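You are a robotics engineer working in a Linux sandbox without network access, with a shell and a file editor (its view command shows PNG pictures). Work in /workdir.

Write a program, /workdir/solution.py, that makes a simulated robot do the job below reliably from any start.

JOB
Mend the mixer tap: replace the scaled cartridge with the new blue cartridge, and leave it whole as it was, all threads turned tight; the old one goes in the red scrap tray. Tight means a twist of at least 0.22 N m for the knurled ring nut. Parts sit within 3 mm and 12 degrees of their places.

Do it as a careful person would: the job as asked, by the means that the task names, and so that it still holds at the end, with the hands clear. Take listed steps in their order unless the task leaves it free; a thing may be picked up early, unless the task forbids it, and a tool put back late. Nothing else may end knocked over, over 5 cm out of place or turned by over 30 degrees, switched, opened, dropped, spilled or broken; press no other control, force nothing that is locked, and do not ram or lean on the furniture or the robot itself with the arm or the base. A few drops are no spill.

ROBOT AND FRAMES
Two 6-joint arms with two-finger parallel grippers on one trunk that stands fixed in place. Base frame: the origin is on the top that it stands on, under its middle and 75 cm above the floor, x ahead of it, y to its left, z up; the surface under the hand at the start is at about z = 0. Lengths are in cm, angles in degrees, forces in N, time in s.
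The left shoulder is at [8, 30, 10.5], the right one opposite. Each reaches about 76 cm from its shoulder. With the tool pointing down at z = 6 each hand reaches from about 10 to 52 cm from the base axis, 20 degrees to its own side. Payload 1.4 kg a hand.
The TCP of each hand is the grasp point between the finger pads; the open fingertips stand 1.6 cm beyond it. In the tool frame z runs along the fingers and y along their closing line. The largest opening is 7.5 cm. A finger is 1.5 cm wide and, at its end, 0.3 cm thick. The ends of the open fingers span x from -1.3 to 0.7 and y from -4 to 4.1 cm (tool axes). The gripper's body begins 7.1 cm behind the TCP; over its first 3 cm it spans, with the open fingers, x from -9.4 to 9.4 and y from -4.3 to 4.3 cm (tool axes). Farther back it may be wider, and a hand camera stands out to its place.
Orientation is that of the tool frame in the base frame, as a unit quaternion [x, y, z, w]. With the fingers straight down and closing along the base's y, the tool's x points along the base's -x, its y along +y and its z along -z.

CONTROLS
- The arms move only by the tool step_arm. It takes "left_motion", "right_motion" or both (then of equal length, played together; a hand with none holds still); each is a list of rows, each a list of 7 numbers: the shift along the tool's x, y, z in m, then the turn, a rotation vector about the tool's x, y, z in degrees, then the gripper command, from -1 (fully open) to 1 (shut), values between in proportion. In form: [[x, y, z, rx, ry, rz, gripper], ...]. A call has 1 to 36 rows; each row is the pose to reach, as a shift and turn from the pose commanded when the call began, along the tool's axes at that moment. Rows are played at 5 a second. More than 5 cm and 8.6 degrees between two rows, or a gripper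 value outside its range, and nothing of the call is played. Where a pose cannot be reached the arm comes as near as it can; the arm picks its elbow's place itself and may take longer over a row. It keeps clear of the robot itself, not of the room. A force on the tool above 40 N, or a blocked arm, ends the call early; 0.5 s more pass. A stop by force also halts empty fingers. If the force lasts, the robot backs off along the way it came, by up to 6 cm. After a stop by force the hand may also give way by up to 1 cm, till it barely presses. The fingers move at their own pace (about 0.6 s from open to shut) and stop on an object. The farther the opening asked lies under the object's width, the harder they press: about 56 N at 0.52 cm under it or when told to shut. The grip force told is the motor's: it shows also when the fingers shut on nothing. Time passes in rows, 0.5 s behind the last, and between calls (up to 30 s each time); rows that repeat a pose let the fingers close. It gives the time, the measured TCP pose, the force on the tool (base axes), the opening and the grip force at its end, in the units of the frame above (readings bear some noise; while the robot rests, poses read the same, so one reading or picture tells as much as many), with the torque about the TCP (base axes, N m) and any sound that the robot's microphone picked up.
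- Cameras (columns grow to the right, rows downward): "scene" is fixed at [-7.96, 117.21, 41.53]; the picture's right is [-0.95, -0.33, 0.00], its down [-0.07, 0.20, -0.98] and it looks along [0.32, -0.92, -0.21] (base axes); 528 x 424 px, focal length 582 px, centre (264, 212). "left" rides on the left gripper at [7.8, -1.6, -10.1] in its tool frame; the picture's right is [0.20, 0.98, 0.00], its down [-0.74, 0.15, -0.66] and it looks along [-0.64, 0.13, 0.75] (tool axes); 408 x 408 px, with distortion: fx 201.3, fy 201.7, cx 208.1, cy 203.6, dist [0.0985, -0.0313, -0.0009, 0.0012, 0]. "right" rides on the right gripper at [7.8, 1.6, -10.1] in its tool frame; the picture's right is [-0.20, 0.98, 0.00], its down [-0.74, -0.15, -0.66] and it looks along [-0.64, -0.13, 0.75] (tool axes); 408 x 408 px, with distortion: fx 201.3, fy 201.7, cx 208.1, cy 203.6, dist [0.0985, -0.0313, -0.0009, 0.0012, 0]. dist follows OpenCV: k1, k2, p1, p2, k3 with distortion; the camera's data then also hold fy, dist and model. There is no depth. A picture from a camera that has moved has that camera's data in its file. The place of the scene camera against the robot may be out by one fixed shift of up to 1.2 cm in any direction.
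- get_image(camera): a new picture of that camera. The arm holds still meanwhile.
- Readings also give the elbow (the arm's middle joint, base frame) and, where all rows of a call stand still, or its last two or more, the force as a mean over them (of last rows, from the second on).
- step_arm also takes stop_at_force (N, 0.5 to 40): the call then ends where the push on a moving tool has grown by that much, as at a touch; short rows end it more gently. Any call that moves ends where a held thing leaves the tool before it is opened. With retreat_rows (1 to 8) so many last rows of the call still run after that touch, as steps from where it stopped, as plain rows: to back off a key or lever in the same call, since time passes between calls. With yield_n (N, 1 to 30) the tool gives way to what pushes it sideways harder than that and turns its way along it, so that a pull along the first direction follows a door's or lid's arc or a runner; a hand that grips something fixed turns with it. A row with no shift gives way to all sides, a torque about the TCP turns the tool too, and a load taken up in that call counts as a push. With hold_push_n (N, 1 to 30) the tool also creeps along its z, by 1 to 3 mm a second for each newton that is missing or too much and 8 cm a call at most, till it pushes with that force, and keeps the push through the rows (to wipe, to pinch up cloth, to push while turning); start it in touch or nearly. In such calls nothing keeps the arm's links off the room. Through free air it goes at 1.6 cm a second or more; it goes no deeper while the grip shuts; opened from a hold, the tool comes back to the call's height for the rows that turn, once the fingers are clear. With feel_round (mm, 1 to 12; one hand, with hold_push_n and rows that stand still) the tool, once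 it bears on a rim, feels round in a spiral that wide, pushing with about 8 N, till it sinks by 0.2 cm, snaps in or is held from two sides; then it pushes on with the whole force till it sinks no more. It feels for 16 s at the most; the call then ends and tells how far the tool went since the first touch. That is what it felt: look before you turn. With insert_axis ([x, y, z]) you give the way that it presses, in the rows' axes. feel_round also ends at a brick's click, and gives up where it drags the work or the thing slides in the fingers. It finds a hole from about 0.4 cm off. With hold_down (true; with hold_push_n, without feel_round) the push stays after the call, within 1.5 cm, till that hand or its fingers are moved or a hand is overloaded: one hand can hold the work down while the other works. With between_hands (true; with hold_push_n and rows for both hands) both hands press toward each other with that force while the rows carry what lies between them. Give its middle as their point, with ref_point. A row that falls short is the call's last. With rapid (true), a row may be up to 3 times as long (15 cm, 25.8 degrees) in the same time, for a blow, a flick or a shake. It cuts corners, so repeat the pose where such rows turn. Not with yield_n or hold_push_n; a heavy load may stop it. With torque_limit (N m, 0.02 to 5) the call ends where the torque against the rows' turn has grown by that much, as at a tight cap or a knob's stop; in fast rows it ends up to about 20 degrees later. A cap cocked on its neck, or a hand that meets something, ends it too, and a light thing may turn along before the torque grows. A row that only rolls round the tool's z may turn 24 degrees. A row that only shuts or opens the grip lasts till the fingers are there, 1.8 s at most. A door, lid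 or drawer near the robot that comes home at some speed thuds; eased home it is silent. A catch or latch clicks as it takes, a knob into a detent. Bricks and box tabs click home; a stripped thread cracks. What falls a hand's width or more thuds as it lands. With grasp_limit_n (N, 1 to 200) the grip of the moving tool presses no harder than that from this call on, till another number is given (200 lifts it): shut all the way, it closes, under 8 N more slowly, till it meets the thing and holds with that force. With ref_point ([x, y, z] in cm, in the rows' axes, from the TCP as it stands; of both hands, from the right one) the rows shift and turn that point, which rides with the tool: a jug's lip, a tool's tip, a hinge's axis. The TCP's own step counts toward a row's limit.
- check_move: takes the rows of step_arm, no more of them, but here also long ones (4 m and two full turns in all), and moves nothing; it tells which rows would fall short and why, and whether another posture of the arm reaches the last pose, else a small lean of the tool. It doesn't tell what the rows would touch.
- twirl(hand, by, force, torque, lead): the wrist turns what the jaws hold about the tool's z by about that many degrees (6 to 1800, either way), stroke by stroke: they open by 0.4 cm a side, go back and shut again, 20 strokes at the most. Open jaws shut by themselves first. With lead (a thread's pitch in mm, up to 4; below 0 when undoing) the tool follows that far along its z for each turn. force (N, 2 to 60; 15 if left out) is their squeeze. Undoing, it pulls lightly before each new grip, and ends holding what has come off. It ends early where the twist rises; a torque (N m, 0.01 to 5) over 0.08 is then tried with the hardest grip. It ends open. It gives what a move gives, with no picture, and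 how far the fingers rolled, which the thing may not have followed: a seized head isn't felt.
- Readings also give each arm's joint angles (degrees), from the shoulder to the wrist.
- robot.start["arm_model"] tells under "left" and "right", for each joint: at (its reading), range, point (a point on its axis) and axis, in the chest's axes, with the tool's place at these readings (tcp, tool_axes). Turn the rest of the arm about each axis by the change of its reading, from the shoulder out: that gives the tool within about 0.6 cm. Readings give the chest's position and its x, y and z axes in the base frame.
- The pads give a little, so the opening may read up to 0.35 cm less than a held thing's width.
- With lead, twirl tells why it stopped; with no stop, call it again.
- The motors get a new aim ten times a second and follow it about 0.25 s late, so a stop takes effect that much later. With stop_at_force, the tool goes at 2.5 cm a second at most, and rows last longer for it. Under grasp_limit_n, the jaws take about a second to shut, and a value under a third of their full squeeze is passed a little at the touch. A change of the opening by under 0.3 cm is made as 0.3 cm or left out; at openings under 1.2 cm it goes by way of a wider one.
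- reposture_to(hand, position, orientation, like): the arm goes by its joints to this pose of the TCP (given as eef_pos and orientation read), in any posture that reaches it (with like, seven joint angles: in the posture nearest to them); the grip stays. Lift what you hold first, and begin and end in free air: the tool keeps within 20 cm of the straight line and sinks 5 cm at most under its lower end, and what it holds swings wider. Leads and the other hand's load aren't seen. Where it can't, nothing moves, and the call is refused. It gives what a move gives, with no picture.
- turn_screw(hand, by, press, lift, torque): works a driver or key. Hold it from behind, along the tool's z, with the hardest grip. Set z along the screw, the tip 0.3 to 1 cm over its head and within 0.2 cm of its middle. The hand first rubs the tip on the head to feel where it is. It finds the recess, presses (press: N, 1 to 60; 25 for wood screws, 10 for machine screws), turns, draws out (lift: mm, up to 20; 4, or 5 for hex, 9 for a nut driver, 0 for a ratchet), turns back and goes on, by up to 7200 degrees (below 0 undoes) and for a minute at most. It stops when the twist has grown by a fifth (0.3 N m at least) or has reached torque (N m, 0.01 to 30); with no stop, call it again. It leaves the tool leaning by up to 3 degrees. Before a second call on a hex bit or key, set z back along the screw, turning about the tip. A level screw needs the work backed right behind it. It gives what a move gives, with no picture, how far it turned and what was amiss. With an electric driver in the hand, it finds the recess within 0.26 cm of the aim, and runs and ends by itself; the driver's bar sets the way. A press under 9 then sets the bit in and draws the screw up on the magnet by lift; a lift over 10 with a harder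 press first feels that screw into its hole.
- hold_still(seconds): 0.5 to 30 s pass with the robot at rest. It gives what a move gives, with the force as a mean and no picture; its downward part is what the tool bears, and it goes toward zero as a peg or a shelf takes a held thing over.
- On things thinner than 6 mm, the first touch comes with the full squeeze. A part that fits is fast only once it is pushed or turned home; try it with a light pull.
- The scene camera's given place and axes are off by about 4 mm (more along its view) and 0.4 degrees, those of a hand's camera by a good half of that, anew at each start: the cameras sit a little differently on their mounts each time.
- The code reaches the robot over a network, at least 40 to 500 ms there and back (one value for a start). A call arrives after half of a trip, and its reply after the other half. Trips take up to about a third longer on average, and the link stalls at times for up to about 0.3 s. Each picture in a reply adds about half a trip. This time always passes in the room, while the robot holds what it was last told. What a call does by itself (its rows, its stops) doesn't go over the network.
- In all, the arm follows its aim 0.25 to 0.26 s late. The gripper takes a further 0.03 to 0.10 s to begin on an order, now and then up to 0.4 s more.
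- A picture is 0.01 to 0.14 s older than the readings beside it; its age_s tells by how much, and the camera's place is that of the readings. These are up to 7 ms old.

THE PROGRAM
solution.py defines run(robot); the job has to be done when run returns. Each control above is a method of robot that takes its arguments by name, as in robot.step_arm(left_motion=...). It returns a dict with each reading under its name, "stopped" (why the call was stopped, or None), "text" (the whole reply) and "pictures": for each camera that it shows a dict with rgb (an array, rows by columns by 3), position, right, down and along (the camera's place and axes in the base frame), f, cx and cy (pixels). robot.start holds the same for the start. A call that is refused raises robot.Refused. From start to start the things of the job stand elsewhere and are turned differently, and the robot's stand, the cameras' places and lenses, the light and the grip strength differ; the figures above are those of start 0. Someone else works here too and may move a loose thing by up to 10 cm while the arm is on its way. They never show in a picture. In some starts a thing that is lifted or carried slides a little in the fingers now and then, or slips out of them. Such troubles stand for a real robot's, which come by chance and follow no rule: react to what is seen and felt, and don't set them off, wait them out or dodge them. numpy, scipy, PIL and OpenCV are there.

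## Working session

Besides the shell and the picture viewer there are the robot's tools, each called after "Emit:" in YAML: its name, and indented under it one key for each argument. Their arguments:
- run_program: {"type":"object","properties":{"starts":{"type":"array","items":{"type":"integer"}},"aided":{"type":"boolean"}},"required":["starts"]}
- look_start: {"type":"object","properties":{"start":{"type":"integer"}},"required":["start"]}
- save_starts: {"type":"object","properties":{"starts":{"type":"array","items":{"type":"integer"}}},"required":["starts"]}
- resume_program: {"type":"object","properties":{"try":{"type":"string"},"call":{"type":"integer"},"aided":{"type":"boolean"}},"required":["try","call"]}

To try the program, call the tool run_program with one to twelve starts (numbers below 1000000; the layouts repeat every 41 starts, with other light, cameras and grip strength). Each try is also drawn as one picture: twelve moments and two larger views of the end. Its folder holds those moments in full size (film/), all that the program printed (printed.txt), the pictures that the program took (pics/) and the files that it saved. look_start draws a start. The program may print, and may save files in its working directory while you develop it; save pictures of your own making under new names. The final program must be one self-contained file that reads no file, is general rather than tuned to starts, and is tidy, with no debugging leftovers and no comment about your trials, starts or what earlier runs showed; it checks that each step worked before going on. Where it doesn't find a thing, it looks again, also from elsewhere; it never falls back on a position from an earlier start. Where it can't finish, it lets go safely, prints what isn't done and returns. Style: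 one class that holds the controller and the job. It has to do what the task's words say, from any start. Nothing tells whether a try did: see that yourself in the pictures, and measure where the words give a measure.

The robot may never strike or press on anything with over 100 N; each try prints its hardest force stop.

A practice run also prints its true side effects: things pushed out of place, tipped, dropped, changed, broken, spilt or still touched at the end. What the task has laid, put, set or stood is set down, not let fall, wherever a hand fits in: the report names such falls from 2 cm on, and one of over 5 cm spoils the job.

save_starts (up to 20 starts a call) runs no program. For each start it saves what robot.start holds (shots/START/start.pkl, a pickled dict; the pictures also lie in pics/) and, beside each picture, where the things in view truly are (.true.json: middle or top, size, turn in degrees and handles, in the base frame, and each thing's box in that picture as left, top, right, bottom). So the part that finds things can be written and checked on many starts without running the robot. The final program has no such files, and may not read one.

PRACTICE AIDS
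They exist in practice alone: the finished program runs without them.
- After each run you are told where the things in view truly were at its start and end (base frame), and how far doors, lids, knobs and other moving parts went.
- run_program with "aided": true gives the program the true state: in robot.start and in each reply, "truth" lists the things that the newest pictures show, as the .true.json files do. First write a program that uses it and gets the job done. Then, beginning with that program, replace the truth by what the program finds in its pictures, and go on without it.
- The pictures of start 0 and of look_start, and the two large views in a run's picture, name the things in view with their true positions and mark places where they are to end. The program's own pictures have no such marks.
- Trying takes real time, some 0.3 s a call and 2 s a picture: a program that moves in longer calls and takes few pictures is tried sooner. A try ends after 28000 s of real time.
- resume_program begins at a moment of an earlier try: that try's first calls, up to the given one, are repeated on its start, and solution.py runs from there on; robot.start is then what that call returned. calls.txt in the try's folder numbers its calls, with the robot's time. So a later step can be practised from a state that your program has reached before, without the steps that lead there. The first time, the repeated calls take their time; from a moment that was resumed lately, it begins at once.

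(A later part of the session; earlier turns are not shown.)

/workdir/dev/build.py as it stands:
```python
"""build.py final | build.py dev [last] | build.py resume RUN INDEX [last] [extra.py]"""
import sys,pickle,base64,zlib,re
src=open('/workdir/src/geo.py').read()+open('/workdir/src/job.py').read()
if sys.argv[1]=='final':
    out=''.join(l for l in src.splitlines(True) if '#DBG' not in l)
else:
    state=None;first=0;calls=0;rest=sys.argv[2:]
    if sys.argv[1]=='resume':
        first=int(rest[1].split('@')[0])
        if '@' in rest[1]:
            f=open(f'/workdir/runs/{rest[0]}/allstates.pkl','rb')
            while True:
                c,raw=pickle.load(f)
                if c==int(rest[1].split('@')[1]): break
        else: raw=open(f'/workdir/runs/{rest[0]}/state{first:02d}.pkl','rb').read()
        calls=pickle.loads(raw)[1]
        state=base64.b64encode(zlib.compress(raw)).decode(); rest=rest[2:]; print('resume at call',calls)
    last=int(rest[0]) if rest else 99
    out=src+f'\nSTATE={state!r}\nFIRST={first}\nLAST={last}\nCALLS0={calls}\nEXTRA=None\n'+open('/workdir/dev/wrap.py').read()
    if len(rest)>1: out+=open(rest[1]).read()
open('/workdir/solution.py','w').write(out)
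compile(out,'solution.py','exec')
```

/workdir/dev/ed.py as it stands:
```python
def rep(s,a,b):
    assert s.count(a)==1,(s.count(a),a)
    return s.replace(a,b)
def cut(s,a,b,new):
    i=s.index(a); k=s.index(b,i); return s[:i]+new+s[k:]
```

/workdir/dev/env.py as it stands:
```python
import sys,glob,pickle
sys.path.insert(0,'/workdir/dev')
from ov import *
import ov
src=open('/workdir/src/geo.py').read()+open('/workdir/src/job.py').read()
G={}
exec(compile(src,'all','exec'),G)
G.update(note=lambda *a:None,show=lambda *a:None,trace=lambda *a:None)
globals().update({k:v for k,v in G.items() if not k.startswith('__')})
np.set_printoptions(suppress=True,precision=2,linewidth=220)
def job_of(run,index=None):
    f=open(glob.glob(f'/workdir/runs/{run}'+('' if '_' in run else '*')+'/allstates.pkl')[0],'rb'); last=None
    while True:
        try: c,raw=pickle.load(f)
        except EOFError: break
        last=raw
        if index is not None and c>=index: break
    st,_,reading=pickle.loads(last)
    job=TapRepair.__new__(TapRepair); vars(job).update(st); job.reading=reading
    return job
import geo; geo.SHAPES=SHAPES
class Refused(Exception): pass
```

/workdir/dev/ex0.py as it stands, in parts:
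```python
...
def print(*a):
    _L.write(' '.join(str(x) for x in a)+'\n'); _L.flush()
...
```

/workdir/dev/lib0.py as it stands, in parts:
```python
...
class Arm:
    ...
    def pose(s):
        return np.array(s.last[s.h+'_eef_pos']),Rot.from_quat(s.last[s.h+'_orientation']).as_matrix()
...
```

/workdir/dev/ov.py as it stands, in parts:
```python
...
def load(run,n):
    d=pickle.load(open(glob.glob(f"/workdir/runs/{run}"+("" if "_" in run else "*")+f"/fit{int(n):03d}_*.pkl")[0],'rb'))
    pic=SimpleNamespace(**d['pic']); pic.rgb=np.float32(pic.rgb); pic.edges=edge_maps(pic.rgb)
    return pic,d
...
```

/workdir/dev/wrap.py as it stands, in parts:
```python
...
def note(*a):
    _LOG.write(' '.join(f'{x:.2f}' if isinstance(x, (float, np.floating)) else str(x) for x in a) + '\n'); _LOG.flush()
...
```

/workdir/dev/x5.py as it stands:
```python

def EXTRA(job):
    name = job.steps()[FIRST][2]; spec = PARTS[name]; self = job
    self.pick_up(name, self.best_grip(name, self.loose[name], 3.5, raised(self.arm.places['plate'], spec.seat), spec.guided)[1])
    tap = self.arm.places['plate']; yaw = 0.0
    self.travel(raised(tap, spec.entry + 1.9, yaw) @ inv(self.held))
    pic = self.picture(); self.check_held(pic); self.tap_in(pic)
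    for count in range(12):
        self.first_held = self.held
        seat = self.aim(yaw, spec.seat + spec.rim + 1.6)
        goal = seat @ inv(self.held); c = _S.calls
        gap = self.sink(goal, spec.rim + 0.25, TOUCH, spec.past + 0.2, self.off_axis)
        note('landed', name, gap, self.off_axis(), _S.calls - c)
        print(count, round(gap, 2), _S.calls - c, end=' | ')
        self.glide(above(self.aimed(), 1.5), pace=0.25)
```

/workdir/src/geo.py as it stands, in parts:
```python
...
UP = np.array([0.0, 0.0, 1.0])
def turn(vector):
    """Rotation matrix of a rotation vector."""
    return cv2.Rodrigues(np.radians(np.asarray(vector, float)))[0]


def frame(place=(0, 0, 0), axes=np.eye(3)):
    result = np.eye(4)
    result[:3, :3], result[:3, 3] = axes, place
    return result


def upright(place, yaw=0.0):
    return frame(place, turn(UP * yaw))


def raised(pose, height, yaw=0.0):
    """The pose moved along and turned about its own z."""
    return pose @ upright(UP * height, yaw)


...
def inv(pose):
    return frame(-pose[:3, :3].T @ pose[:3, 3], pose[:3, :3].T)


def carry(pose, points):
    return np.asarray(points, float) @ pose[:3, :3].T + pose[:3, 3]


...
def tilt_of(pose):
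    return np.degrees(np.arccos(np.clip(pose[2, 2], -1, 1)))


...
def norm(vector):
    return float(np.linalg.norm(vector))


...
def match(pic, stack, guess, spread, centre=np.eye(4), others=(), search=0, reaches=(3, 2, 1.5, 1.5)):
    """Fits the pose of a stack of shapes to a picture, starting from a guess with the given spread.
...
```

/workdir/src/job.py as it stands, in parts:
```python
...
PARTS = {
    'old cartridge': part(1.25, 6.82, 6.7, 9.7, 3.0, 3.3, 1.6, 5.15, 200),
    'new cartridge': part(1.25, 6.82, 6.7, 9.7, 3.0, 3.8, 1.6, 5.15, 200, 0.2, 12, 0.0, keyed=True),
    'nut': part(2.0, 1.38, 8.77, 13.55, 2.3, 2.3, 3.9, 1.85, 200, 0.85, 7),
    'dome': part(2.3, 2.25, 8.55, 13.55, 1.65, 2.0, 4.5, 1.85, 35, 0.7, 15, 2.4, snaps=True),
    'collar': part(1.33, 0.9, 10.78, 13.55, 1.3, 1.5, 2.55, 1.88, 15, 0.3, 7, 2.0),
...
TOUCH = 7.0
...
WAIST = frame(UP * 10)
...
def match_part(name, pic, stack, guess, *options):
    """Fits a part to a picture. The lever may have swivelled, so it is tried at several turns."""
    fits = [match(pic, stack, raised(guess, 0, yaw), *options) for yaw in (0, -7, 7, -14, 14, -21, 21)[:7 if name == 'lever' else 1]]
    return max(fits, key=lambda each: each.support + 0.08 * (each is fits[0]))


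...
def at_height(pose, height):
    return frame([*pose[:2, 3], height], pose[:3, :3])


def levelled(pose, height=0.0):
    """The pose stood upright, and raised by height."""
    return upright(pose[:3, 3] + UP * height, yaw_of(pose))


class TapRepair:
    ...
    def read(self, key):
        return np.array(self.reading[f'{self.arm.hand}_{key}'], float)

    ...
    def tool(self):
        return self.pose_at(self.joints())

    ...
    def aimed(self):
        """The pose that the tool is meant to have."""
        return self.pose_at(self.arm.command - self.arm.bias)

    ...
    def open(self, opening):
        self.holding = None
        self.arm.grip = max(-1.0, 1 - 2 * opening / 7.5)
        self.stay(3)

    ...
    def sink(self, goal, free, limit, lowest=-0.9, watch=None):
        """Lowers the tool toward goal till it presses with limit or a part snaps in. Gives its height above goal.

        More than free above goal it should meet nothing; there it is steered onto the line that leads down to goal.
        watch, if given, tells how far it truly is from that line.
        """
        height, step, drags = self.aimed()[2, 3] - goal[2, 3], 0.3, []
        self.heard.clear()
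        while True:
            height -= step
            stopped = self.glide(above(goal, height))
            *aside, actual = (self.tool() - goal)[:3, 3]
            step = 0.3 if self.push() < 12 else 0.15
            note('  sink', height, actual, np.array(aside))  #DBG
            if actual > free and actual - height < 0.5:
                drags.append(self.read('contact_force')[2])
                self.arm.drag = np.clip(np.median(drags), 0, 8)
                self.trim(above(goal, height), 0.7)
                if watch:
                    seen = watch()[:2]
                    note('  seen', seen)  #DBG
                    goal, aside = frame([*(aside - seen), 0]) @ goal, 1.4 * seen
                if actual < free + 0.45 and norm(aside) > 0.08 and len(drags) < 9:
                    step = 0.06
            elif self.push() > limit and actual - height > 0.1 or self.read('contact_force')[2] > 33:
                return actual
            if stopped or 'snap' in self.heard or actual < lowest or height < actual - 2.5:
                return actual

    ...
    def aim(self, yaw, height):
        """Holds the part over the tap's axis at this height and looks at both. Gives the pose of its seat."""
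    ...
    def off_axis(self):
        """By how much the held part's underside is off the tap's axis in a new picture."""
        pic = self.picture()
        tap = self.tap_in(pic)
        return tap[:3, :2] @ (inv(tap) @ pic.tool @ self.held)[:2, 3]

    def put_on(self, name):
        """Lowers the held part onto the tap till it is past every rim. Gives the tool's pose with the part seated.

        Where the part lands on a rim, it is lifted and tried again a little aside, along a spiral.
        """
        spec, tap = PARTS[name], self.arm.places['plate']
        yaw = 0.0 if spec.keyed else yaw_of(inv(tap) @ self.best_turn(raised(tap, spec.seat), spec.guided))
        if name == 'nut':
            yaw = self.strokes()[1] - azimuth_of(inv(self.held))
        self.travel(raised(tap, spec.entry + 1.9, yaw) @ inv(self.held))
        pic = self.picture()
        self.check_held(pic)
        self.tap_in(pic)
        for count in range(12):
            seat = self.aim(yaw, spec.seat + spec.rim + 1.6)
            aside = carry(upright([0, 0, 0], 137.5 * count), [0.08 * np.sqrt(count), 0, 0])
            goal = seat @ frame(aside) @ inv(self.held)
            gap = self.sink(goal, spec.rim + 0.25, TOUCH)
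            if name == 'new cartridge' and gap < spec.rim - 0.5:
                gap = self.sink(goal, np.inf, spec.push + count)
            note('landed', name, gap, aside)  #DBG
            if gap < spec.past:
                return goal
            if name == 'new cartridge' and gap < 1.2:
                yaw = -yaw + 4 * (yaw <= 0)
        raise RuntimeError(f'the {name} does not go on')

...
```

```bash
cd /workdir && grep -E 'truth|^held|^aim|^landed|seen|sink' runs/028_start94/log.txt | sed 's/truth dome.cove//' | awk '/sink|^held|^aim|^landed/{printf "\n"} {printf "%s", $0}' | tr -s ' ' | cut -c1-130 | head -170
```

```text
 truth mixer.tap [29.3, 16.1, 4.9] y-92 t0; blue.cart [30.9, 16.1, 10.1] y-94 t0; colla.ring [22.8, 37.8, 1.6] y-32 t0; ring.nut [
held dome [-0. -0.02 -0.09 -0.03 0.09 0.09] support 0.80 87 [30.8, 16.0, 16.5] y-92 t3; tap.leaf [54.3, 7.8, 13.3] y-86 t0
held dome [ 0.05 0. -0.07 -0.33 -0.56 -0.02] support 0.90 86 [31.0, 16.2, 12.7] y-92 t1
held dome [-0.02 0.01 0.04 -0.09 0.56 -0.03] support 0.72 87
aim [-0.19 -0.13 -0.16 -0.54 0.59 0.43]
 sink 2.88 2.79 [ 0.01 -0.03] [31.2, 16.1, 12.4] y-92 t1 seen [0.06 0.1 ]
 sink 2.58 2.44 [-0.02 0.1 ] [31.1, 16.1, 12.0] y-92 t1 seen [-0.02 0.06]
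 sink 2.28 2.39 [0.07 0.02] [31.1, 16.0, 12.0] y-92 t1 seen [0.07 0.01]
 sink 1.98 1.90 [0.02 0.06]
 sink 1.68 1.64 [0.03 0.05]
 sink 1.38 1.32 [0.06 0.04]
 sink 1.08 1.02 [ 0.07 -0.03]
 sink 0.78 0.78 [0.01 0.02] [31.1, 16.1, 10.4] y-92 t1
landed dome 0.78 [-0.02 0.05 -0. ] 12 [31.2, 15.9, 12.8] y-92 t1
held dome [ 0.02 -0.01 -0.03 -0.11 -0.18 0.02] support 0.78 87
aim [ 0.08 0.14 -0.05 0.44 -0.06 -0.21]
 sink 2.98 2.99 [-0.03 0.04] [31.0, 16.1, 12.6] y-92 t1 seen [-0.07 0.05]
 sink 2.68 2.82 [-0.08 0.04] [31.0, 16.0, 12.5] y-92 t0 seen [-0.15 0.01]
 sink 2.38 2.30 [-0.08 -0.02] [31.0, 16.0, 11.9] y-92 t0 seen [-0.11 -0.04]
 sink 2.32 2.33 [-0.04 -0.02] [31.0, 16.0, 12.0] y-92 t0 seen [-0.06 -0.05]
 sink 2.26 2.29 [-0.01 0.03] [31.1, 16.1, 12.0] y-92 t0 seen [0.01 0.03]
 sink 1.96 1.97 [ 0. -0.11] [31.2, 16.0, 11.6] y-92 t0 seen [ 0.07 -0.01]
 sink 1.90 1.86 [ 0.06 -0.06]
 sink 1.60 1.70 [ 0.08 -0.07]
 sink 1.30 1.40 [ 0.05 -0.04]
 sink 1.00 1.06 [ 0.02 -0.02]
 sink 0.70 0.78 [-0. -0.04] [31.1, 16.1, 10.4] y-92 t0
landed dome 0.78 [-0.01 0.01 0. ] 18 [31.2, 16.0, 12.7] y-92 t0
held dome [ 0.01 -0. -0.01 -0.06 -0.1 0. ] support 0.73 88
aim [ 0.1 0.12 -0.13 0.12 -0.09 -0.25]
 sink 2.94 2.84 [-0.2 0.1] [30.8, 16.2, 12.4] y-92 t1 seen [-0.32 0.14]
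 sink 2.64 2.76 [-0.19 0.08] [30.9, 16.1, 12.4] y-92 t1 seen [-0.2 0.08]
 sink 2.34 2.44 [ 0.07 -0.02] [31.2, 16.0, 12.1] y-92 t0 seen [ 0.06 -0.07]
 sink 2.04 2.06 [0.02 0.01] [31.1, 16.0, 11.7] y-92 t0 seen [-0.01 -0.05]
 sink 1.74 1.68 [-0.03 -0.03]
 sink 1.44 1.51 [ 0.03 -0.03]
 sink 1.14 1.15 [-0.01 -0.06]
 sink 0.84 0.88 [ 0.01 -0.04] [31.1, 16.0, 10.5] y-92 t0
landed dome 0.88 [-0.03 -0.03 0. ] 13 [31.2, 15.9, 12.9] y-92 t1
held dome [-0. 0. -0. -0.06 0.06 -0. ] support 0.80 88
aim [ 0.09 0.15 -0.03 0.25 0.04 -0.1 ]
 sink 2.95 3.03 [-0.06 0.07] [31.0, 16.1, 12.6] y-92 t1 seen [-0.12 0.12]
 sink 2.65 2.78 [-0.05 0.06] [31.1, 16.1, 12.4] y-92 t1 seen [-0.03 0.08]
 sink 2.35 2.27 [ 0. -0.01] [31.1, 16.0, 11.9] y-92 t1 seen [0.01 0.01]
 sink 2.05 2.03 [ 0.03 -0.02] [31.1, 16.0, 11.6] y-92 t1 seen [0.01 0. ]
 sink 1.75 1.65 [-0.03 0.02]
 sink 1.45 1.32 [-0.02 0.04]
 sink 1.15 1.07 [0.01 0.05]
 sink 0.85 0.74 [0.02 0.02] [31.1, 16.1, 10.3] y-92 t0
landed dome 0.74 [ 0. 0.03 -0. ] 13 [31.2, 16.0, 12.9] y-92 t1
held dome [ 0. 0. 0. -0.05 -0.02 -0.02] support 0.81 88
aim [ 0.07 0.17 -0.02 0.26 -0.05 0.18]
 sink 2.95 2.93 [-0.14 0.03] [30.9, 16.1, 12.5] y-92 t1 seen [-0.2 0.12]
 sink 2.65 2.81 [-0.08 0. ] [31.0, 16.1, 12.4] y-92 t0 seen [-0.07 0.06]
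 sink 2.35 2.45 [0. 0.05] [31.1, 16.0, 12.1] y-92 t0 seen [-0.02 -0.01]
 sink 2.05 1.87 [0. 0.02]
 sink 1.75 1.54 [0.02 0.02]
 sink 1.45 1.32 [ 0.05 -0.03]
 sink 1.15 1.00 [0.05 0.03]
 sink 0.85 0.72 [0.06 0.02] [31.1, 16.1, 10.3] y-92 t0
landed dome 0.72 [ 0. 0.02 -0. ] 12 [31.3, 15.9, 12.7] y-92 t1
held dome [ 0. 0. -0. -0.1 0.06 -0.01] support 0.81 88
aim [ 0.09 0.19 -0.12 0.39 -0.05 -0.17]
 sink 2.93 2.89 [-0.12 0.09] [30.9, 16.1, 12.5] y-92 t0 seen [-0.2 0.14]
 sink 2.63 2.73 [-0.06 0.03] [31.0, 16.1, 12.4] y-92 t0 seen [-0.05 0.06]
 sink 2.33 2.46 [-0. -0.01] [31.1, 16.0, 12.1] y-92 t0 seen [-0. 0.]
 sink 2.03 2.00 [0.05 0.03] [31.1, 16.0, 11.6] y-92 t0 seen [ 0.02 -0.01]
 sink 1.73 1.66 [-0.02 0.03]
 sink 1.43 1.43 [0.02 0.02]
 sink 1.13 1.12 [0.01 0.01]
 sink 0.83 0.87 [0.05 0.01] [31.1, 16.0, 10.5] y-92 t0
landed dome 0.87 [ 0.01 0. -0. ] 13 [31.2, 16.0, 12.8] y-92 t0
held dome [-0.01 -0. 0.02 -0.04 -0.24 -0. ] support 0.74 88
aim [-0.01 0.12 -0.08 0.25 0.03 -0.03]
 sink 2.89 3.04 [-0.06 0.06] [31.0, 16.2, 12.7] y-92 t0 seen [-0.13 0.14]
 sink 2.59 2.68 [-0.07 0.13] [31.0, 16.1, 12.3] y-92 t1 seen [-0.06 0.09]
 sink 2.29 2.26 [-0.03 0.04] [31.0, 16.1, 11.9] y-92 t1 seen [-0.06 0.08]
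 sink 2.23 2.21 [0.02 0.03] [31.1, 16.1, 11.8] y-92 t0 seen [-0.01 0.04]
 sink 1.93 1.98 [-0.01 -0.02] [31.1, 16.0, 11.6] y-92 t0 seen [0.05 0. ]
 sink 1.63 1.60 [ 0.04 -0.03]
 sink 1.33 1.23 [-0.01 -0.05]
 sink 1.03 0.97 [-0.04 -0.05]
 sink 0.73 0.59 [-0.06 0.01] [31.0, 16.1, 10.2] y-92 t0
landed dome 0.59 [-0.07 0.03 -0. ] 15 [31.2, 15.9, 13.0] y-92 t1
held dome [ 0.01 0. -0. -0.1 0.01 -0.02] support 0.77 88
aim [ 0.1 0.11 0.12 0.57 -0.04 0.04]
 sink 2.97 3.08 [-0.15 0.03] [30.9, 16.1, 12.7] y-92 t0 seen [-0.23 0.11]
 sink 2.67 2.83 [-0.04 0.08] [31.0, 16.0, 12.5] y-92 t0 seen [-0.08 0.02]
 sink 2.37 2.45 [ 0.02 -0.07] [31.1, 15.9, 12.1] y-92 t0 seen [-0.02 -0.14]
 sink 2.07 1.91 [-0.08 -0.06] [31.0, 16.0, 11.5] y-92 t0 seen [-0.08 -0.08]
 sink 2.01 1.90 [-0.04 -0.05] [31.0, 16.0, 11.5] y-93 t0 seen [-0.06 -0.04]
 sink 1.95 1.92 [-0.03 0.02] seen [-0.04 -0.02]
 sink 1.65 1.83 [-0.01 -0.04]
 sink 1.35 1.56 [ 0. -0.02]
 sink 1.05 1.22 [ 0. -0.05]
 sink 0.75 0.89 [ 0.03 -0.07] [31.1, 16.0, 10.5] y-93 t0
landed dome 0.89 [-0. -0.02 0. ] 17 [31.2, 16.0, 12.9] y-93 t0
held dome [ 0.01 -0. -0.01 -0.02 -0.13 0.01] support 0.82 88
aim [ 0.08 0.18 0.06 0.37 -0.21 -0.53]
 sink 2.95 3.08 [-0.07 -0.01] [31.0, 16.1, 12.6] y-93 t0 seen [-0.15 0.09]
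 sink 2.65 2.71 [-0.14 0.06] [31.0, 16.1, 12.3] y-93 t0 seen [-0.14 0.07]
 sink 2.35 2.48 [ 0.05 -0.04] [31.1, 16.0, 12.1] y-93 t0 seen [ 0.05 -0.04]
 sink 2.05 2.06 [-0.04 -0.04] [31.1, 16.0, 11.7] y-92 t0 seen [-0.05 -0.05]
 sink 1.99 1.90 [ 0.04 -0.06] [31.1, 16.0, 11.5] y-92 t0 seen [ 0.02 -0.09]
 sink 1.93 1.77 [-0.01 -0.05]
 sink 1.63 1.59 [-0.01 0.02]
 sink 1.33 1.24 [-0.01 -0.02]
 sink 1.03 0.99 [ 0.03 -0.01]
 sink 0.73 0.66 [ 0. -0.05] [31.1, 16.0, 10.2] y-92 t0
landed dome 0.66 [-0.04 -0.05 0. ] 16 [31.2, 16.0, 12.7] y-92 t0
held dome [ 0.01 0.01 -0. -0.05 0.06 -0.02] support 0.72 88
aim [-0. 0.16 -0.16 0.15 0.18 0.24]
 sink 2.91 2.95 [-0.03 0.08] [31.0, 16.2, 12.6] y-92 t0 seen [-0.15 0.17]
 sink 2.61 2.83 [-0.03 -0. ] [31.1, 16.1, 12.5] y-92 t0 seen [0.04 0.06]
 sink 2.31 2.30 [-0.01 0.08] [31.1, 16.1, 12.0] y-92 t0 seen [-0.01 0.08]
 sink 2.25 2.29 [-0.01 0.03] seen [0.01 0.08]
 sink 2.19 2.24 [0.06 0.02] [31.2, 16.1, 11.9] y-92 t0 seen [0.09 0.03]
 sink 2.13 1.99 [0. 0.02] [31.1, 16.0, 11.6] y-93 t0 seen [-0.01 0.01]
 sink 1.83 1.76 [0.02 0.01]
 sink 1.53 1.43 [0. 0.02]
 sink 1.23 1.22 [0.03 0.03]
 sink 0.93 0.90 [ 0.04 -0.02]
 sink 0.63 0.61 [ 0.01 -0. ] [31.1, 16.0, 10.2] y-93 t0
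landed dome 0.61 [-0.02 0.03 -0. ] 18 [31.2, 16.0, 12.8] y-93 t0
held dome [ 0. 0. -0.01 -0.15 0.13 -0.01] support 0.77 88
aim [ 0.07 0.15 -0.04 0.3 0.24 0.03]
 sink 2.94 2.93 [-0.12 0.05] [30.9, 16.1, 12.5] y-93 t1 seen [-0.2 0.15]
 sink 2.64 2.77 [-0.04 0.04] [31.0, 16.0, 12.3] y-93 t0 seen [-0.08 -0.04]
 sink 2.34 2.37 [-0.03 -0.02] [31.1, 15.9, 12.0] y-93 t0 seen [-0.04 -0.09]
 sink 2.04 2.05 [ 0.02 -0. ] [31.1, 16.0, 11.6] y-93 t0 seen [ 0. -0.01]
 sink 1.74 1.83 [-0. -0.11]
 sink 1.44 1.57 [ 0.01 -0.08]
 sink 1.14 1.23 [-0.03 -0.13]
 sink 0.84 0.89 [-0.03 -0.11] [31.1, 16.0, 10.5] y-93 t0
landed dome 0.89 [ 0. 0.02 -0. ] 13 [31.3, 15.9, 12.8] y-93 t1
held dome [ 0. 0. -0. -0.09 -0.02 -0.01] support 0.81 88
aim [ 0.09 0.21 -0.06 0.2 -0.06 -0.09]
 sink 2.97 3.00 [0.02 0.01] [31.0, 16.1, 12.6] y-93 t0 seen [-0.11 0.08]
 sink 2.67 2.73 [-0.05 -0.04] [31.1, 16.0, 12.3] y-93 t0 seen [-0.04 -0.02]
 sink 2.37 2.28 [-0.02 0.04] [31.0, 16.0, 11.8] y-93 t0 seen [-0.08 -0.05]
 sink 2.31 2.29 [-0.06 -0.05] seen [-0.07 -0.05]
 sink 2.25 2.33 [ 0.04 -0.01] [31.1, 15.9, 11.9] y-93 t0 seen [ 0.03 -0.1 ]
 sink 2.19 2.28 [ 0.01 -0.07] seen [-0.01 -0.09]
 sink 2.13 2.13 [-0.01 0.01] [31.1, 16.0, 11.7] y-93 t0 seen [-0.03 0.02]
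 sink 1.83 1.88 [-0.04 -0.05]
 sink 1.53 1.61 [-0. -0.05]
 sink 1.23 1.30 [-0.03 0. ]
 sink 0.93 0.98 [-0.01 -0. ]
 sink 0.63 0.68 [-0.03 -0.01] [31.1, 16.1, 10.3] y-93 t0
landed dome 0.68 [-0.01 0.03 -0. ] 20
```

```bash
cd /workdir && cat > /tmp/e5.py <<'EOF'
import sys; sys.path.insert(0,'/workdir/dev')
from ed import *
s=open('/workdir/src/job.py').read()
s=rep(s,"""            seat = self.aim(yaw, spec.seat + spec.rim + 1.6)
            aside = carry(upright([0, 0, 0], 137.5 * count), [0.08 * np.sqrt(count), 0, 0])
            goal = seat @ frame(aside) @ inv(self.held)
            gap = self.sink(goal, spec.rim + 0.25, TOUCH)
""","""            goal = self.aim(yaw, spec.seat + spec.rim + 1.6) @ inv(self.held)
            aside = turn(UP * 137.5 * count)[:2, 0] * 0.06 * np.sqrt(count)
            gap = self.sink(goal, spec.rim + 0.25, TOUCH, watch=lambda: self.off_axis() - aside)
            goal = at_height(self.aimed(), goal[2, 3])
""")
s=rep(s,"return tap[:3, :2] @ (inv(tap)","return tap[:2, :2] @ (inv(tap)")
s=rep(s,"""                    seen = watch()[:2]
                    note('  seen', seen)  #DBG
                    goal, aside = frame([*(aside - seen), 0]) @ goal, 1.4 * seen
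                if actual < free + 0.45 and norm(aside) > 0.08 and len(drags) < 9:
""","""                    seen = watch()
                    note('  seen', seen)  #DBG
                    goal, aside = frame([*(aside - seen), 0]) @ goal, seen
                if actual < free + 0.45 and norm(aside) > (0.06 if watch else 0.08) and len(drags) < 9:
""")
open('/workdir/src/job.py','w').write(s)
EOF
python3 /tmp/e5.py && python3 dev/build.py resume 026_start97 11 99 dev/x5.py
```

```text
resume at call 658
```

Emit:
resume_program:
  try: "026_start97"
  call: 658
  aided: true

```text
start 97: the program ran to its end; ended at 1364 s after 270 calls; force stops 0; side effects: mx lever is still touched; picture: runs/029_start97/film.png
truly, at the start (base frame, cm): mixer tap middle [20.9, -0.9, 4.9], turned -84.0 degrees; blue cartridge middle [38.1, 17.2, 4.5], turned -89.0 degrees; dome cover middle [22.6, -0.7, 9.6], turned -84.0 degrees; mixer lever middle [19.8, -1.0, 13.2], turned -84.0 degrees; spare parts board middle [31.2, 23.1, 0.6], turned -89.0 degrees; red scrap tray middle [28.5, -26.2, 1.1], turned -109.0 degrees; mixer tap leaflet middle [57.4, -2.9, 13.3], turned -85.0 degrees
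truly, at the end (base frame, cm): mixer tap middle [20.9, -0.9, 4.9], turned -84.0 degrees; blue cartridge middle [22.4, -0.7, 10.1], turned -85.0 degrees; red collar ring middle [22.6, -0.7, 11.2], turned -74.0 degrees; dome cover middle [22.6, -0.7, 9.6], turned -84.0 degrees; mixer lever middle [19.8, -1.4, 15.8], turned -82.0 degrees; scaled cartridge middle [28.4, -26.3, 3.8], turned -125.0 degrees; red scrap tray top [28.5, -26.2, 0.4], turned -109.0 degrees; red scrap tray middle [28.5, -26.2, 1.1], turned -109.0 degrees; spare parts board middle [31.2, 23.1, 0.6], turned -89.0 degrees; mixer tap leaflet middle [57.4, -2.9, 13.3], turned -85.0 degrees
0 0.65 16 | 1 1.29 11 | 2 1.07 21 | 3 0.61 20 | 4 1.12 13 | 5 0.77 16 | 6 0.57 18 | 7 0.7 19 | 8 1.11 13 | 9 1.02 17 | 10 1.18 21 | 11 1.13 21 |
```

```bash
cd /workdir && grep -E 'truth|^held|^aim|^landed|seen|sink' runs/029_start97/log.txt | sed 's/truth mixer.leve//' | awk '/sink|^held|^aim|^landed/{printf "\n"} {printf "%s", $0}' | tr -s ' ' | cut -c1-130 | head -70; echo; awk '/===== 10 /,/===== 11 /' runs/026_start97/log.txt | grep -E 'truth|^held|^aim|^landed|GRASP|TROUBLE|sink' | cut -c1-150 | head -40
```

```text
 truth mixer.tap [20.9, -0.9, 4.9] y-84 t0; blue.cart [22.4, -0.7, 10.1] y-85 t0; dome.cove [22.6, -0.7, 9.6] y-84 t0; mixer.leve 
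held lever [-0.03 0.01 0.04 -0.14 0.35 0.22] support 0.80 102 truth colla.ring [22.6, -0.7, 11.2] y-74 t0; mixer.leve [19.6, -1.1,
held lever [-0.03 0.01 0.03 -0.23 -0.28 -0.8 ] support 0.74 101 [19.7, -1.2, 16.6] y-82 t1
held lever [-0. 0.01 0.01 -0.18 0.07 -0.06] support 0.77 101
aim [ 0.03 0.04 0.02 0.15 -0.67 0.51]
 sink 2.82 2.94 [ 0.04 -0.17] [19.7, -1.4, 16.4] y-82 t1 seen [ 0.02 -0.22]
 sink 2.52 2.33 [-0.16 0.07] [19.5, -1.1, 15.8] y-82 t1 seen [-0.21 0.09]
 sink 2.22 2.31 [-0.09 -0.04] [19.6, -1.2, 15.8] y-83 t0 seen [-0.09 -0.02]
 sink 1.92 2.01 [ 0.03 -0.02] [19.6, -1.3, 15.5] y-83 t0 seen [-0.07 -0.09]
 sink 1.86 1.81 [-0.03 -0.04] [19.6, -1.2, 15.2] y-83 t0 seen [-0.09 -0.06]
 sink 1.80 1.75 [0.04 0.04]
 sink 1.50 1.41 [ 0. -0.]
 sink 1.20 1.17 [-0.04 -0.01]
 sink 0.90 0.91 [0.02 0.07]
 sink 0.60 0.65 [0.05 0.06] [19.8, -1.1, 14.1] y-83 t0
landed lever 0.65 [0.12 0.09] 16 [19.7, -1.1, 16.7] y-82 t1
held lever [-0. 0. 0. -0.1 0.1 0.05] support 0.74 102
aim [-0.06 0.03 0.15 0.17 -0.9 -0.22]
 sink 2.85 2.92 [-0.08 -0.04] [19.7, -1.2, 16.4] y-82 t1 seen [ 0.04 -0.04]
 sink 2.55 2.60 [-0.06 0.11] [19.6, -1.1, 16.1] y-82 t0 seen [-0.09 0.11]
 sink 2.25 2.40 [-0.1 -0.02] [19.6, -1.2, 15.9] y-82 t0 seen [-0.1 -0.01]
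 sink 1.95 1.70 [-0.16 -0.08]
 sink 1.65 1.52 [-0.09 -0.11]
 sink 1.35 1.34 [-0.11 -0.05]
 sink 1.05 1.29 [-0.12 -0.05] [19.5, -1.3, 14.8] y-82 t1
landed lever 1.29 [-0.16 -0.07] 11 [19.6, -1.3, 16.5] y-82 t0
held lever [-0.01 0.01 0.01 -0.12 -0.22 -0.04] support 0.70 101
aim [ 0.1 -0.06 -0.03 0.02 0.06 0.29]
 sink 2.83 2.82 [-0.13 0.06] [19.5, -1.1, 16.1] y-82 t0 seen [-0.18 0.07]
 sink 2.53 2.27 [-0.01 0.07] [19.6, -1.2, 15.6] y-82 t0 seen [-0.1 0.02]
 sink 2.23 2.22 [ 0.03 -0.05] [19.7, -1.3, 15.6] y-82 t0 seen [-0.01 -0.05]
 sink 1.93 1.85 [0.04 0.01] [19.7, -1.2, 15.2] y-83 t0 seen [ 0.07 -0.02]
 sink 1.87 1.89 [0.09 0.02] [19.8, -1.1, 15.2] y-83 t1 seen [0.08 0.04]
 sink 1.81 1.81 [-0.03 0.13] [19.7, -1.0, 15.2] y-83 t0 seen [0. 0.15]
 sink 1.75 1.94 [0.08 0.04] [19.8, -1.1, 15.3] y-83 t1 seen [0.08 0.03]
 sink 1.69 1.80 [-0.01 0.01] [19.7, -1.1, 15.2] y-83 t1 seen [0.09 0.04]
 sink 1.63 1.52 [-0. 0.04]
 sink 1.33 1.41 [0. 0.01]
 sink 1.03 1.13 [ 0.01 -0. ]
 sink 0.73 1.07 [0.02 0.01] [19.8, -1.1, 14.5] y-83 t1
landed lever 1.07 [0.12 0.08] 21 [19.7, -1.2, 16.6] y-83 t0
held lever [ 0. 0. -0.01 -0.06 -0.1 0.02] support 0.75 102
aim [ 0.01 -0.01 0.03 0.1 0.19 -0.66]
 sink 2.78 2.79 [-0.07 0.1 ] [19.6, -1.1, 16.2] y-83 t0 seen [-0.11 0.13]
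 sink 2.48 2.29 [-0.05 0.07] [19.5, -1.1, 15.7] y-83 t0 seen [-0.16 0.07]
 sink 2.18 2.07 [-0.05 0.02] [19.6, -1.3, 15.5] y-83 t0 seen [-0.07 -0.08]
 sink 2.12 2.12 [-0.05 -0.09] seen [-0.07 -0.1 ]
 sink 2.06 2.06 [-0.07 -0.1 ] seen [-0.06 -0.12]
 sink 2.00 1.98 [-0.04 0.06] [19.6, -1.1, 15.4] y-82 t0 seen [-0.02 0.08]
 sink 1.94 1.93 [-0. 0.05] [19.7, -1.2, 15.4] y-82 t0 seen [-0.02 0.05]
 sink 1.64 1.70 [-0. 0.06]
 sink 1.34 1.40 [0.03 0.03]
 sink 1.04 1.14 [0.06 0.04]
 sink 0.74 0.97 [0.05 0.06]
 sink 0.44 0.61 [0.1 0.09] [19.8, -1.1, 14.0] y-82 t1
landed lever 0.61 [0.13 0.11] 20 [19.8, -1.1, 16.5] y-82 t1
held lever [-0. -0. 0. -0.04 -0.05 0.09] support 0.77 102
aim [-0.08 0.11 -0.04 0.12 -0.16 -0.03]
 sink 2.85 2.71 [-0.08 0.08] [19.6, -1.1, 16.1] y-82 t0 seen [-0.12 0.1 ]
 sink 2.55 2.67 [-0.03 0.03] [19.6, -1.2, 16.1] y-82 t1 seen [-0.02 -0. ]
 sink 2.25 2.32 [-0.02 -0.04] [19.6, -1.2, 15.8] y-82 t0 seen [-0.02 -0.02]
 sink 1.95 1.96 [ 0.01 -0.03] [19.7, -1.2, 15.4] y-82 t0 seen [-0.01 -0.03]
 sink 1.65 1.60 [0.07 0.09]
 sink 1.35 1.30 [0.09 0.07]
 sink 1.05 1.17 [0.03 0.02]
 sink 0.75 1.12 [0.02 0.04] [19.7, -1.2, 14.6] y-82 t2
landed lever 1.12 [ 0.02 -0.03] 13 [19.7, -1.3, 16.6] y-82 t1
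held lever [-0. 0. -0. -0.06 -0.13 0.07] support 0.80 102
aim [ 0.14 0.05 -0.01 -0.17 -0.23 0.11]
 sink 2.82 2.72 [-0.08 0.1 ] [19.5, -1.1, 16.2] y-82 t0 seen [-0.15 0.13]

GRASP collar [-0.09 -0.05  1.88  0.    0.   30.  ]
      truth colla.ring [23.0, 16.0, 3.4] y-69 t0
held collar [-0.07 -0.    0.03 -0.04  0.07  0.01] support 0.79 89
      truth colla.ring [22.7, -1.0, 16.0] y-81 t5
held collar [-0.01 -0.01  0.03 -0.07 -0.48  0.04] support 0.85 89
      truth colla.ring [22.6, -0.9, 14.1] y-81 t1
held collar [ 0.   -0.01  0.01 -0.11 -0.23  0.03] support 0.83 89
aim [ 0.26 -0.05  0.03  0.78 -2.02 -0.27]
      truth colla.ring [22.7, -0.6, 14.0] y-80 t1
held collar [-0.    0.   -0.   -0.06  0.04 -0.04] support 0.85 89
aim [-0.01  0.04 -0.07  0.68 -1.53  0.1 ]
  sink 2.58 2.61 [0.   0.17]
  sink 2.28 2.25 [-0.05  0.15]
  sink 1.98 2.15 [-0.05  0.03]
  sink 1.68 1.76 [0.05 0.02]
  sink 1.38 1.53 [0.01 0.11]
  sink 1.08 1.20 [0.05 0.06]
  sink 0.78 0.86 [-0.07  0.09]
  sink 0.48 0.53 [-0.12 -0.  ]
  sink 0.18 0.46 [-0.13 -0.03]
landed collar 0.46 [0. 0. 0.]
      truth colla.ring [22.8, -0.7, 14.1] y-75 t21
held collar [  0.23  -0.01  -0.01  -0.79 -19.66   0.19] support 0.80 99
TROUBLE the collar does not sit right in the fingers ['refit', 'put_on', 'aim']
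      truth colla.ring [28.4, 23.9, 18.3] y-37 t25
      truth colla.ring [22.9, 15.7, 4.3] y-61 t1
held collar [-0.03 -0.01  0.   -0.07  0.76 -0.31] support 0.84 98
  sink 1.20 1.31 [ 0.07 -0.05]
  sink 0.90 0.93 [-0.01 -0.01]
  sink 0.60 0.59 [0.05 0.04]
  sink 0.30 0.31 [-0.   -0.02]
  sink 0.00 0.07 [-0.07  0.05]
  sink -0.30 0.01 [-0.18  0.09]
  sink -0.60 -0.02 [-0.28  0.18]
      truth colla.ring [22.6, 16.0, 1.6] y-63 t0
GRASP collar [-0.09 -0.05  1.88  0.    0.   30.  ]
      truth colla.ring [22.7, 16.0, 3.3] y-63 t0
held collar [-0.05 -0.    0.05 -0.02  0.11  0.  ] support 0.76 87
      truth colla.ring [22.7, -0.8, 16.1] y-75 t5
held collar [-0.   -0.01  0.02 -0.06 -0.37  0.04] support 0.85 88
```

```bash
cd /workdir && grep -E -B9 '^landed' runs/029_start97/log.txt | grep -E '^landed|#|truth' | sed -E 's/^ *#[0-9]+ t[0-9.]+ n[0-9]+ l//' | cut -c1-150; grep -h '^landed lever' runs/023*/log.txt runs/026*/log.txt | awk '$3>0.5' | tr '\n' ';'; grep -h 'blue.cart' runs/029_start97/log.txt | grep -o 'blue.cart[^;]*' | uniq
```

```text
 [22.58 -0.48 15.35] err [-0.04 -0.01 -0.03] [-0.1 -0.3 -0.3] F [3.2, -4.5, 3.5] T [0.02, 0.02, 0.05] w 3.67 59.10  
 [22.58 -0.48 15.05] err [0.02 0.07 0.01] [ 0.  -0.4 -0.1] F [2.8, -3.5, 2.4] T [0.01, 0.08, 0.03] w 3.67 58.70  
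 [22.58 -0.48 14.75] err [0.05 0.06 0.05] [ 0.  -0.4 -0.1] F [0.7, -3.6, 1.1] T [-0.02, 0.05, 0.07] w 3.67 58.10  
      truth mixer.leve [19.8, -1.1, 14.1] y-83 t0
landed lever 0.65 [0.12 0.09] 16
 [22.38 -0.57 15.79] err [-0.09 -0.11 -0.13] [0.1 0.4 0. ] F [2.8, -3.9, 1.9] T [0.0, 0.09, -0.03] w 3.67 58.50  
 [22.38 -0.57 15.49] err [-0.11 -0.05 -0.01] [0.1 0.3 0.1] F [2.5, -4.1, 6.1] T [0.1, -0.05, -0.03] w 3.67 58.70  
 [22.38 -0.57 15.19] err [-0.12 -0.05  0.25] [-0.3  0.1  0. ] F [3.2, -2.8, 8.8] T [0.18, -0.08, -0.03] w 3.67 59.00  
      truth mixer.leve [19.5, -1.3, 14.8] y-82 t1
landed lever 1.29 [-0.16 -0.07] 11
 [22.41 -0.54 15.41] err [0.   0.01 0.08] [ 0.1  0.  -0.4] F [1.2, -0.2, 0.7] T [0.07, 0.04, -0.01] w 3.67 58.90  
 [22.41 -0.54 15.11] err [ 0.01 -0.    0.1 ] [ 0.1 -0.2 -0.4] F [4.8, -1.4, 7.5] T [0.1, 0.0, -0.04] w 3.67 59.20  
 [22.41 -0.54 14.81] err [0.02 0.01 0.34] [-0.2 -0.2 -0.3] F [3.0, -1.2, 12.1] T [0.2, -0.07, 0.01] w 3.67 58.80  
      truth mixer.leve [19.8, -1.1, 14.5] y-83 t1
landed lever 1.07 [0.12 0.08] 21
 [22.54 -0.52 15.18] err [0.06 0.04 0.1 ] [-0.1 -0.   0.2] F [3.5, -4.7, 4.7] T [0.1, -0.05, -0.02] w 3.67 59.00  
 [22.54 -0.52 14.88] err [0.05 0.06 0.23] [-0.2 -0.   0.3] F [1.7, -1.6, 1.0] T [0.08, 0.01, 0.03] w 3.67 58.70  
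 [22.54 -0.52 14.58] err [0.1  0.09 0.17] [-0.1 -0.   0.3] F [0.7, -2.1, 1.9] T [0.06, -0.02, 0.03] w 3.67 58.50  
      truth mixer.leve [19.8, -1.1, 14.0] y-82 t1
landed lever 0.61 [0.13 0.11] 20
 [22.41 -0.6  15.52] err [ 0.09  0.07 -0.06] [-0.1 -0.1  0.2] F [2.9, -5.9, 1.8] T [0.07, 0.0, 0.05] w 3.67 58.30  
 [22.41 -0.6  15.22] err [0.03 0.02 0.12] [-0.4 -0.2  0.1] F [0.9, -0.7, 0.9] T [0.01, -0.01, -0.03] w 3.67 58.50  
 [22.41 -0.6  14.92] err [0.02 0.04 0.37] [-0.8 -0.3  0.1] F [3.2, -1.8, 9.7] T [0.17, -0.1, -0.05] w 3.67 58.80  
      truth mixer.leve [19.7, -1.2, 14.6] y-82 t2
landed lever 1.12 [ 0.02 -0.03] 13
 [22.44 -0.55 15.33] err [ 0.02  0.03 -0.01] [-0.1 -0.4  0.1] F [3.7, -4.7, 4.1] T [0.04, 0.06, 0.04] w 3.67 58.70  
 [22.44 -0.55 15.03] err [-0.    0.04  0.24] [-0.5 -0.6  0.1] F [2.4, -2.9, 6.9] T [0.08, 0.03, 0.04] w 3.67 58.80  
 [22.44 -0.55 14.73] err [0.04 0.08 0.17] [-0.4 -0.6  0.1] F [0.2, 0.4, 0.8] T [-0.03, 0.04, 0.04] w 3.67 58.80  
      truth mixer.leve [19.8, -1.1, 14.2] y-82 t1
landed lever 0.77 [0.13 0.12] 16
 [22.51 -0.53 15.3 ] err [ 0.01 -0.    0.01] [-0.   0.2  0.2] F [3.5, -4.5, 4.7] T [0.06, 0.0, 0.03] w 3.67 58.40  
 [22.51 -0.53 15.  ] err [0.04 0.07 0.11] [-0.4  0.1  0.4] F [0.5, -1.4, 1.8] T [0.06, -0.03, 0.08] w 3.67 58.90  
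 [22.51 -0.53 14.7 ] err [0.03 0.07 0.04] [-0.4  0.1  0.4] F [1.8, -1.9, 1.8] T [0.06, -0.04, 0.05] w 3.67 58.60  
      truth mixer.leve [19.8, -1.1, 14.1] y-82 t1
landed lever 0.57 [0.13 0.12] 18
 [22.56 -0.46 15.34] err [-0.    0.02  0.03] [0.1 0.1 0.4] F [2.7, -5.5, 2.6] T [-0.01, 0.08, 0.02] w 3.67 58.50  
 [22.56 -0.46 15.04] err [0.03 0.02 0.25] [-0.1 -0.2  0.2] F [2.7, -4.1, 4.5] T [0.09, 0.06, 0.01] w 3.67 58.80  
 [22.56 -0.46 14.74] err [-0.01  0.08  0.09] [-0.1 -0.3  0.4] F [1.3, -1.7, 0.6] T [0.01, 0.06, 0.0] w 3.67 58.80  
      truth mixer.leve [19.8, -1.0, 14.1] y-82 t1
landed lever 0.70 [0.09 0.17] 19
 [22.41 -0.59 15.54] err [ 0.04  0.06 -0.13] [0.2 0.  0.2] F [2.3, -3.4, 0.4] T [0.07, 0.02, -0.03] w 3.67 58.70  
 [22.41 -0.59 15.24] err [0.08 0.03 0.08] [ 0.1 -0.   0.2] F [2.5, -4.1, 6.6] T [0.12, -0.01, 0.0] w 3.67 58.40  
 [22.41 -0.59 14.94] err [0.02 0.04 0.3 ] [-0.4 -0.   0.2] F [1.9, -3.2, 8.7] T [0.13, -0.04, -0.02] w 3.67 58.50  
      truth mixer.leve [19.7, -1.2, 14.6] y-82 t1
landed lever 1.11 [0.06 0.02] 13
 [22.52 -0.51 15.29] err [-0.04  0.    0.08] [0.1 0.1 0. ] F [0.9, -1.5, 1.4] T [0.01, 0.0, 0.04] w 3.67 58.20  
 [22.52 -0.51 14.99] err [-0.04 -0.    0.25] [ 0.  -0.1 -0.1] F [3.0, -2.8, 8.4] T [0.1, -0.04, 0.07] w 3.67 58.70  
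 [22.52 -0.51 14.69] err [-0.06  0.02  0.45] [-0.3 -0.2  0. ] F [2.8, -1.4, 12.7] T [0.19, -0.06, 0.04] w 3.67 58.90  
      truth mixer.leve [19.8, -1.1, 14.5] y-83 t1
landed lever 1.02 [0.11 0.09] 17
 [22.37 -0.62 15.64] err [ 0.01 -0.03 -0.03] [ 0.1 -0.1 -0.1] F [3.3, -3.3, 1.3] T [0.06, -0.02, -0.06] w 3.67 58.50  
 [22.37 -0.62 15.34] err [-0.03 -0.03  0.07] [ 0.1 -0.1 -0.1] F [4.3, -3.2, 4.7] T [0.05, 0.0, -0.04] w 3.67 58.30  
 [22.37 -0.62 15.04] err [-0.02 -0.04  0.28] [-0.1 -0.2 -0.1] F [4.0, -2.1, 9.2] T [0.13, -0.04, -0.03] w 3.67 58.20  
      truth mixer.leve [19.7, -1.2, 14.6] y-83 t1
landed lever 1.18 [ 0.01 -0.03] 21
 [22.43 -0.57 15.47] err [0.03 0.01 0.05] [0.  0.1 0.3] F [2.3, -4.2, 1.6] T [0.05, -0.01, -0.04] w 3.67 58.70  
 [22.43 -0.57 15.17] err [0.06 0.03 0.2 ] [-0.1 -0.1  0.4] F [2.5, -4.3, 4.1] T [0.09, -0.02, -0.04] w 3.67 58.50  
 [22.43 -0.57 14.87] err [-0.03 -0.02  0.41] [-0.4  0.1  0.3] F [2.9, -0.9, 9.3] T [0.16, -0.04, -0.06] w 3.67 58.60  
      truth mixer.leve [19.7, -1.2, 14.6] y-82 t1
landed lever 1.13 [0.02 0.01] 21
landed lever 1.30 [0. 0. 0.];landed lever 1.25 [-0.06  0.05  0.  ];landed lever 1.28 [ 0.01 -0.11  0.  ];landed lever 1.28 [0.08 0.11 0.  ];landed lever 1.27 [-0.16 -0.03  0.  ];landed lever 1.32 [ 0.15 -0.1   0.  ];landed lever 1.36 [0. 0. 0.];landed lever 1.35 [-0.06  0.05  0.  ];landed lever 1.38 [ 0.01 -0.11  0.  ];landed lever 0.97 [0. 0. 0.];landed lever 1.27 [-0.06  0.05  0.  ];landed lever 1.23 [ 0.01 -0.11  0.  ];landed lever 1.10 [0.08 0.11 0.  ];blue.cart [22.4, -0.7, 10.1] y-85 t0
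```

```bash
cd /workdir/dev && cat > /tmp/t3.py <<'EOF'
import sys,re; sys.path.insert(0,'/workdir/dev')
from env import *
for run in ('029_start97','028_start94'):
    t=open(f'/workdir/runs/{run}/log.txt').read()
    ns=[(int(a),float(b)) for a,b in re.findall(r'\[fit(\d+)\]\nlanded \w+ ([-\d.]+)',t)]
    for n,g in [x for x in ns if x[1]<0.9][:5]:
        pic,d=load(run,n); name,held=d['others'][0]; tap=d['fit']['pose']
        guess=levelled(tap)
        out=[]
        for sp in ((0.6,0.6,0.2,0.2,0.2,2),(0.6,0.6,0.4,0.6,0.6,2),(0.6,0.6,1,2,2,2)):
            f=match(pic,d['stack'],guess,sp,WAIST,d['others'],6)
            h=match_part(name,pic,{name:0.},held,(0.12,0.12,0.12,0.6,1.5,2),frame(UP),[(k,raised(f.pose,v)) for k,v in d['stack'].items()],5)
            out+= [f.pose[:2,:2]@(inv(f.pose)@held)[:2,3],'z%.2f t%.1f'%(f.pose[2,3],tilt_of(f.pose))]
        print(n,g,*out,'refit',f.pose[:2,:2]@(inv(f.pose)@h.pose)[:2,3],'h',(inv(f.pose)@held)[2,3].round(2), 'view',(held[:3,3]-pic.pose[:3,3]))
EOF
OMP_NUM_THREADS=1 python3 /tmp/t3.py
```

```text
13 0.65 [0.12 0.09] z0.24 t0.1 [0.09 0.07] z0.24 t0.2 [0.09 0.07] z0.24 t0.2 refit [0.09 0.11] h 12.68 view [  5.66   5.91 -12.28]
40 0.61 [0.13 0.11] z0.27 t0.0 [0.11 0.09] z0.26 t0.2 [0.11 0.08] z0.26 t0.2 refit [0.11 0.11] h 12.63 view [  5.48   5.92 -12.37]
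55 0.77 [0.14 0.12] z0.22 t0.1 [0.12 0.1 ] z0.22 t0.1 [0.1  0.09] z0.22 t0.2 refit [0.1  0.11] h 12.81 view [  5.64   5.78 -12.37]
64 0.57 [0.13 0.12] z0.25 t0.0 [0.12 0.11] z0.25 t0.1 [0.12 0.1 ] z0.25 t0.2 refit [0.11 0.11] h 12.64 view [  5.46   5.83 -12.44]
74 0.7 [0.09 0.17] z0.28 t0.0 [0.08 0.16] z0.28 t0.1 [0.06 0.15] z0.28 t0.2 refit [0.06 0.18] h 12.68 view [  5.52   5.88 -12.38]
11 0.78 [-0.02  0.05] z0.48 t0.2 [-0.04  0.04] z0.48 t0.3 [-0.04  0.04] z0.48 t0.3 refit [-0.01  0.04] h 9.26 view [  7.38  -2.49 -11.47]
20 0.78 [-0.01  0.01] z0.46 t0.1 [-0.03  0.01] z0.45 t0.2 [-0.03  0.01] z0.45 t0.2 refit [0. 0.] h 9.32 view [  7.31  -2.51 -11.47]
27 0.88 [-0.03 -0.03] z0.46 t0.1 [-0.04 -0.04] z0.45 t0.2 [-0.04 -0.04] z0.45 t0.2 refit [ 0.   -0.04] h 9.43 view [  7.33  -2.48 -11.45]
34 0.74 [0.   0.03] z0.46 t0.1 [-0.01  0.02] z0.46 t0.2 [-0.01  0.02] z0.46 t0.2 refit [0.04 0.01] h 9.28 view [  7.37  -2.44 -11.44]
40 0.72 [0.   0.02] z0.45 t0.2 [-0.02 -0.01] z0.45 t0.4 [-0.02 -0.01] z0.45 t0.4 refit [ 0.03 -0.03] h 9.24 view [  7.36  -2.53 -11.43]
```

```bash
cd /workdir/dev && cat > /tmp/t4.py <<'EOF'
import sys,re,os; sys.path.insert(0,'/workdir/dev')
from env import *
NAMES={'lever':'mixer lever','collar':'red collar ring','dome':'dome cover','nut':'knurled ring nut'}
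res={k:[] for k in NAMES}
for r in sorted(glob.glob('/workdir/runs/02[36]_*')):
    run=os.path.basename(r); t=open(r+'/log.txt').read()
    ns=[int(a) for a in re.findall(r'\[fit(\d+)\]\naim ',t)]
    if not ns or 'seat gap lever' not in t: continue
    final={}
    for f in sorted(glob.glob(r+'/fit*.pkl'))[ns[0]:]:
        for x in pickle.load(open(f,'rb'))['truth'] or []:
            if 'centre' in x: final[x['name']]=x
    seen=set()
    for n in ns:
        d=pickle.load(open(glob.glob(r+f'/fit{n:03d}_*')[0],'rb')); name,held=d['others'][0]
        if name not in NAMES or name in seen: continue
        tr=[x for x in d['truth'] if x['name']==NAMES[name] and 'centre' in x]
        if not tr: continue
        seen.add(name); tr=tr[0]; fin=final[NAMES[name]]; tap=d['fit']['pose']; ty=final['mixer tap']['yaw']
        def hub(x): return np.array(x['centre'])+(turn(UP*x['yaw'])@[0,2.8,0])*(name=='lever')
        true=turn(-UP*ty)@(hub(tr)-hub(fin))
        est=carry(inv(tap)@held,UP*PARTS[name].height/2)-UP*(PARTS[name].seat+PARTS[name].height/2)
        e=tap[:3,:3]@(est-true); tool=d['pic']['tool']
        out=-tool[:3,0]*[1,1,0]; out/=norm(out)
        res[name].append([e@out,e@np.cross(UP,out),e[2],180-tilt_of(tool)])
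for k,v in res.items():
    v=np.array(v); print(k,len(v),'mean',v.mean(0),'sd',v.std(0))
print(np.array(res['lever']))
EOF
OMP_NUM_THREADS=1 python3 /tmp/t4.py
```

```text
lever 23 mean [ 0.11 -0.   -0.09  5.05] sd [0.1  0.06 0.09 2.27]
collar 23 mean [-0.04  0.01  0.03  1.32] sd [0.06 0.04 0.06 1.12]
dome 23 mean [-0.01 -0.   -0.09  0.9 ] sd [0.05 0.04 0.03 0.36]
nut 23 mean [ 0.04 -0.    0.02  0.79] sd [0.11 0.04 0.14 0.78]
[[-0.04 -0.04  0.15  3.96]
 [ 0.32  0.12 -0.21  6.66]
 [ 0.    0.   -0.09  6.15]
 [ 0.08 -0.06 -0.19  5.91]
 [ 0.06  0.01 -0.15  6.5 ]
 [ 0.14 -0.06 -0.08  6.85]
 [-0.01 -0.   -0.01  4.91]
 [ 0.14  0.03 -0.05  3.94]
 [ 0.13 -0.11 -0.01  3.37]
 [ 0.19  0.12 -0.14  5.52]
 [ 0.24 -0.01 -0.26  3.2 ]
 [ 0.04  0.08  0.03  9.59]
 [ 0.09 -0.11 -0.1   4.34]
 [ 0.18 -0.1  -0.15  3.73]
 [ 0.05  0.04 -0.1   6.63]
 [ 0.13 -0.03 -0.21  5.29]
 [-0.01  0.02 -0.08  0.23]
 [ 0.08  0.06 -0.07  2.1 ]
 [ 0.22  0.04 -0.18  6.06]
 [ 0.3  -0.06 -0.14  3.33]
 [ 0.18 -0.02 -0.13  1.7 ]
 [ 0.06  0.   -0.01 10.13]
 [ 0.03 -0.01  0.01  5.97]]
```

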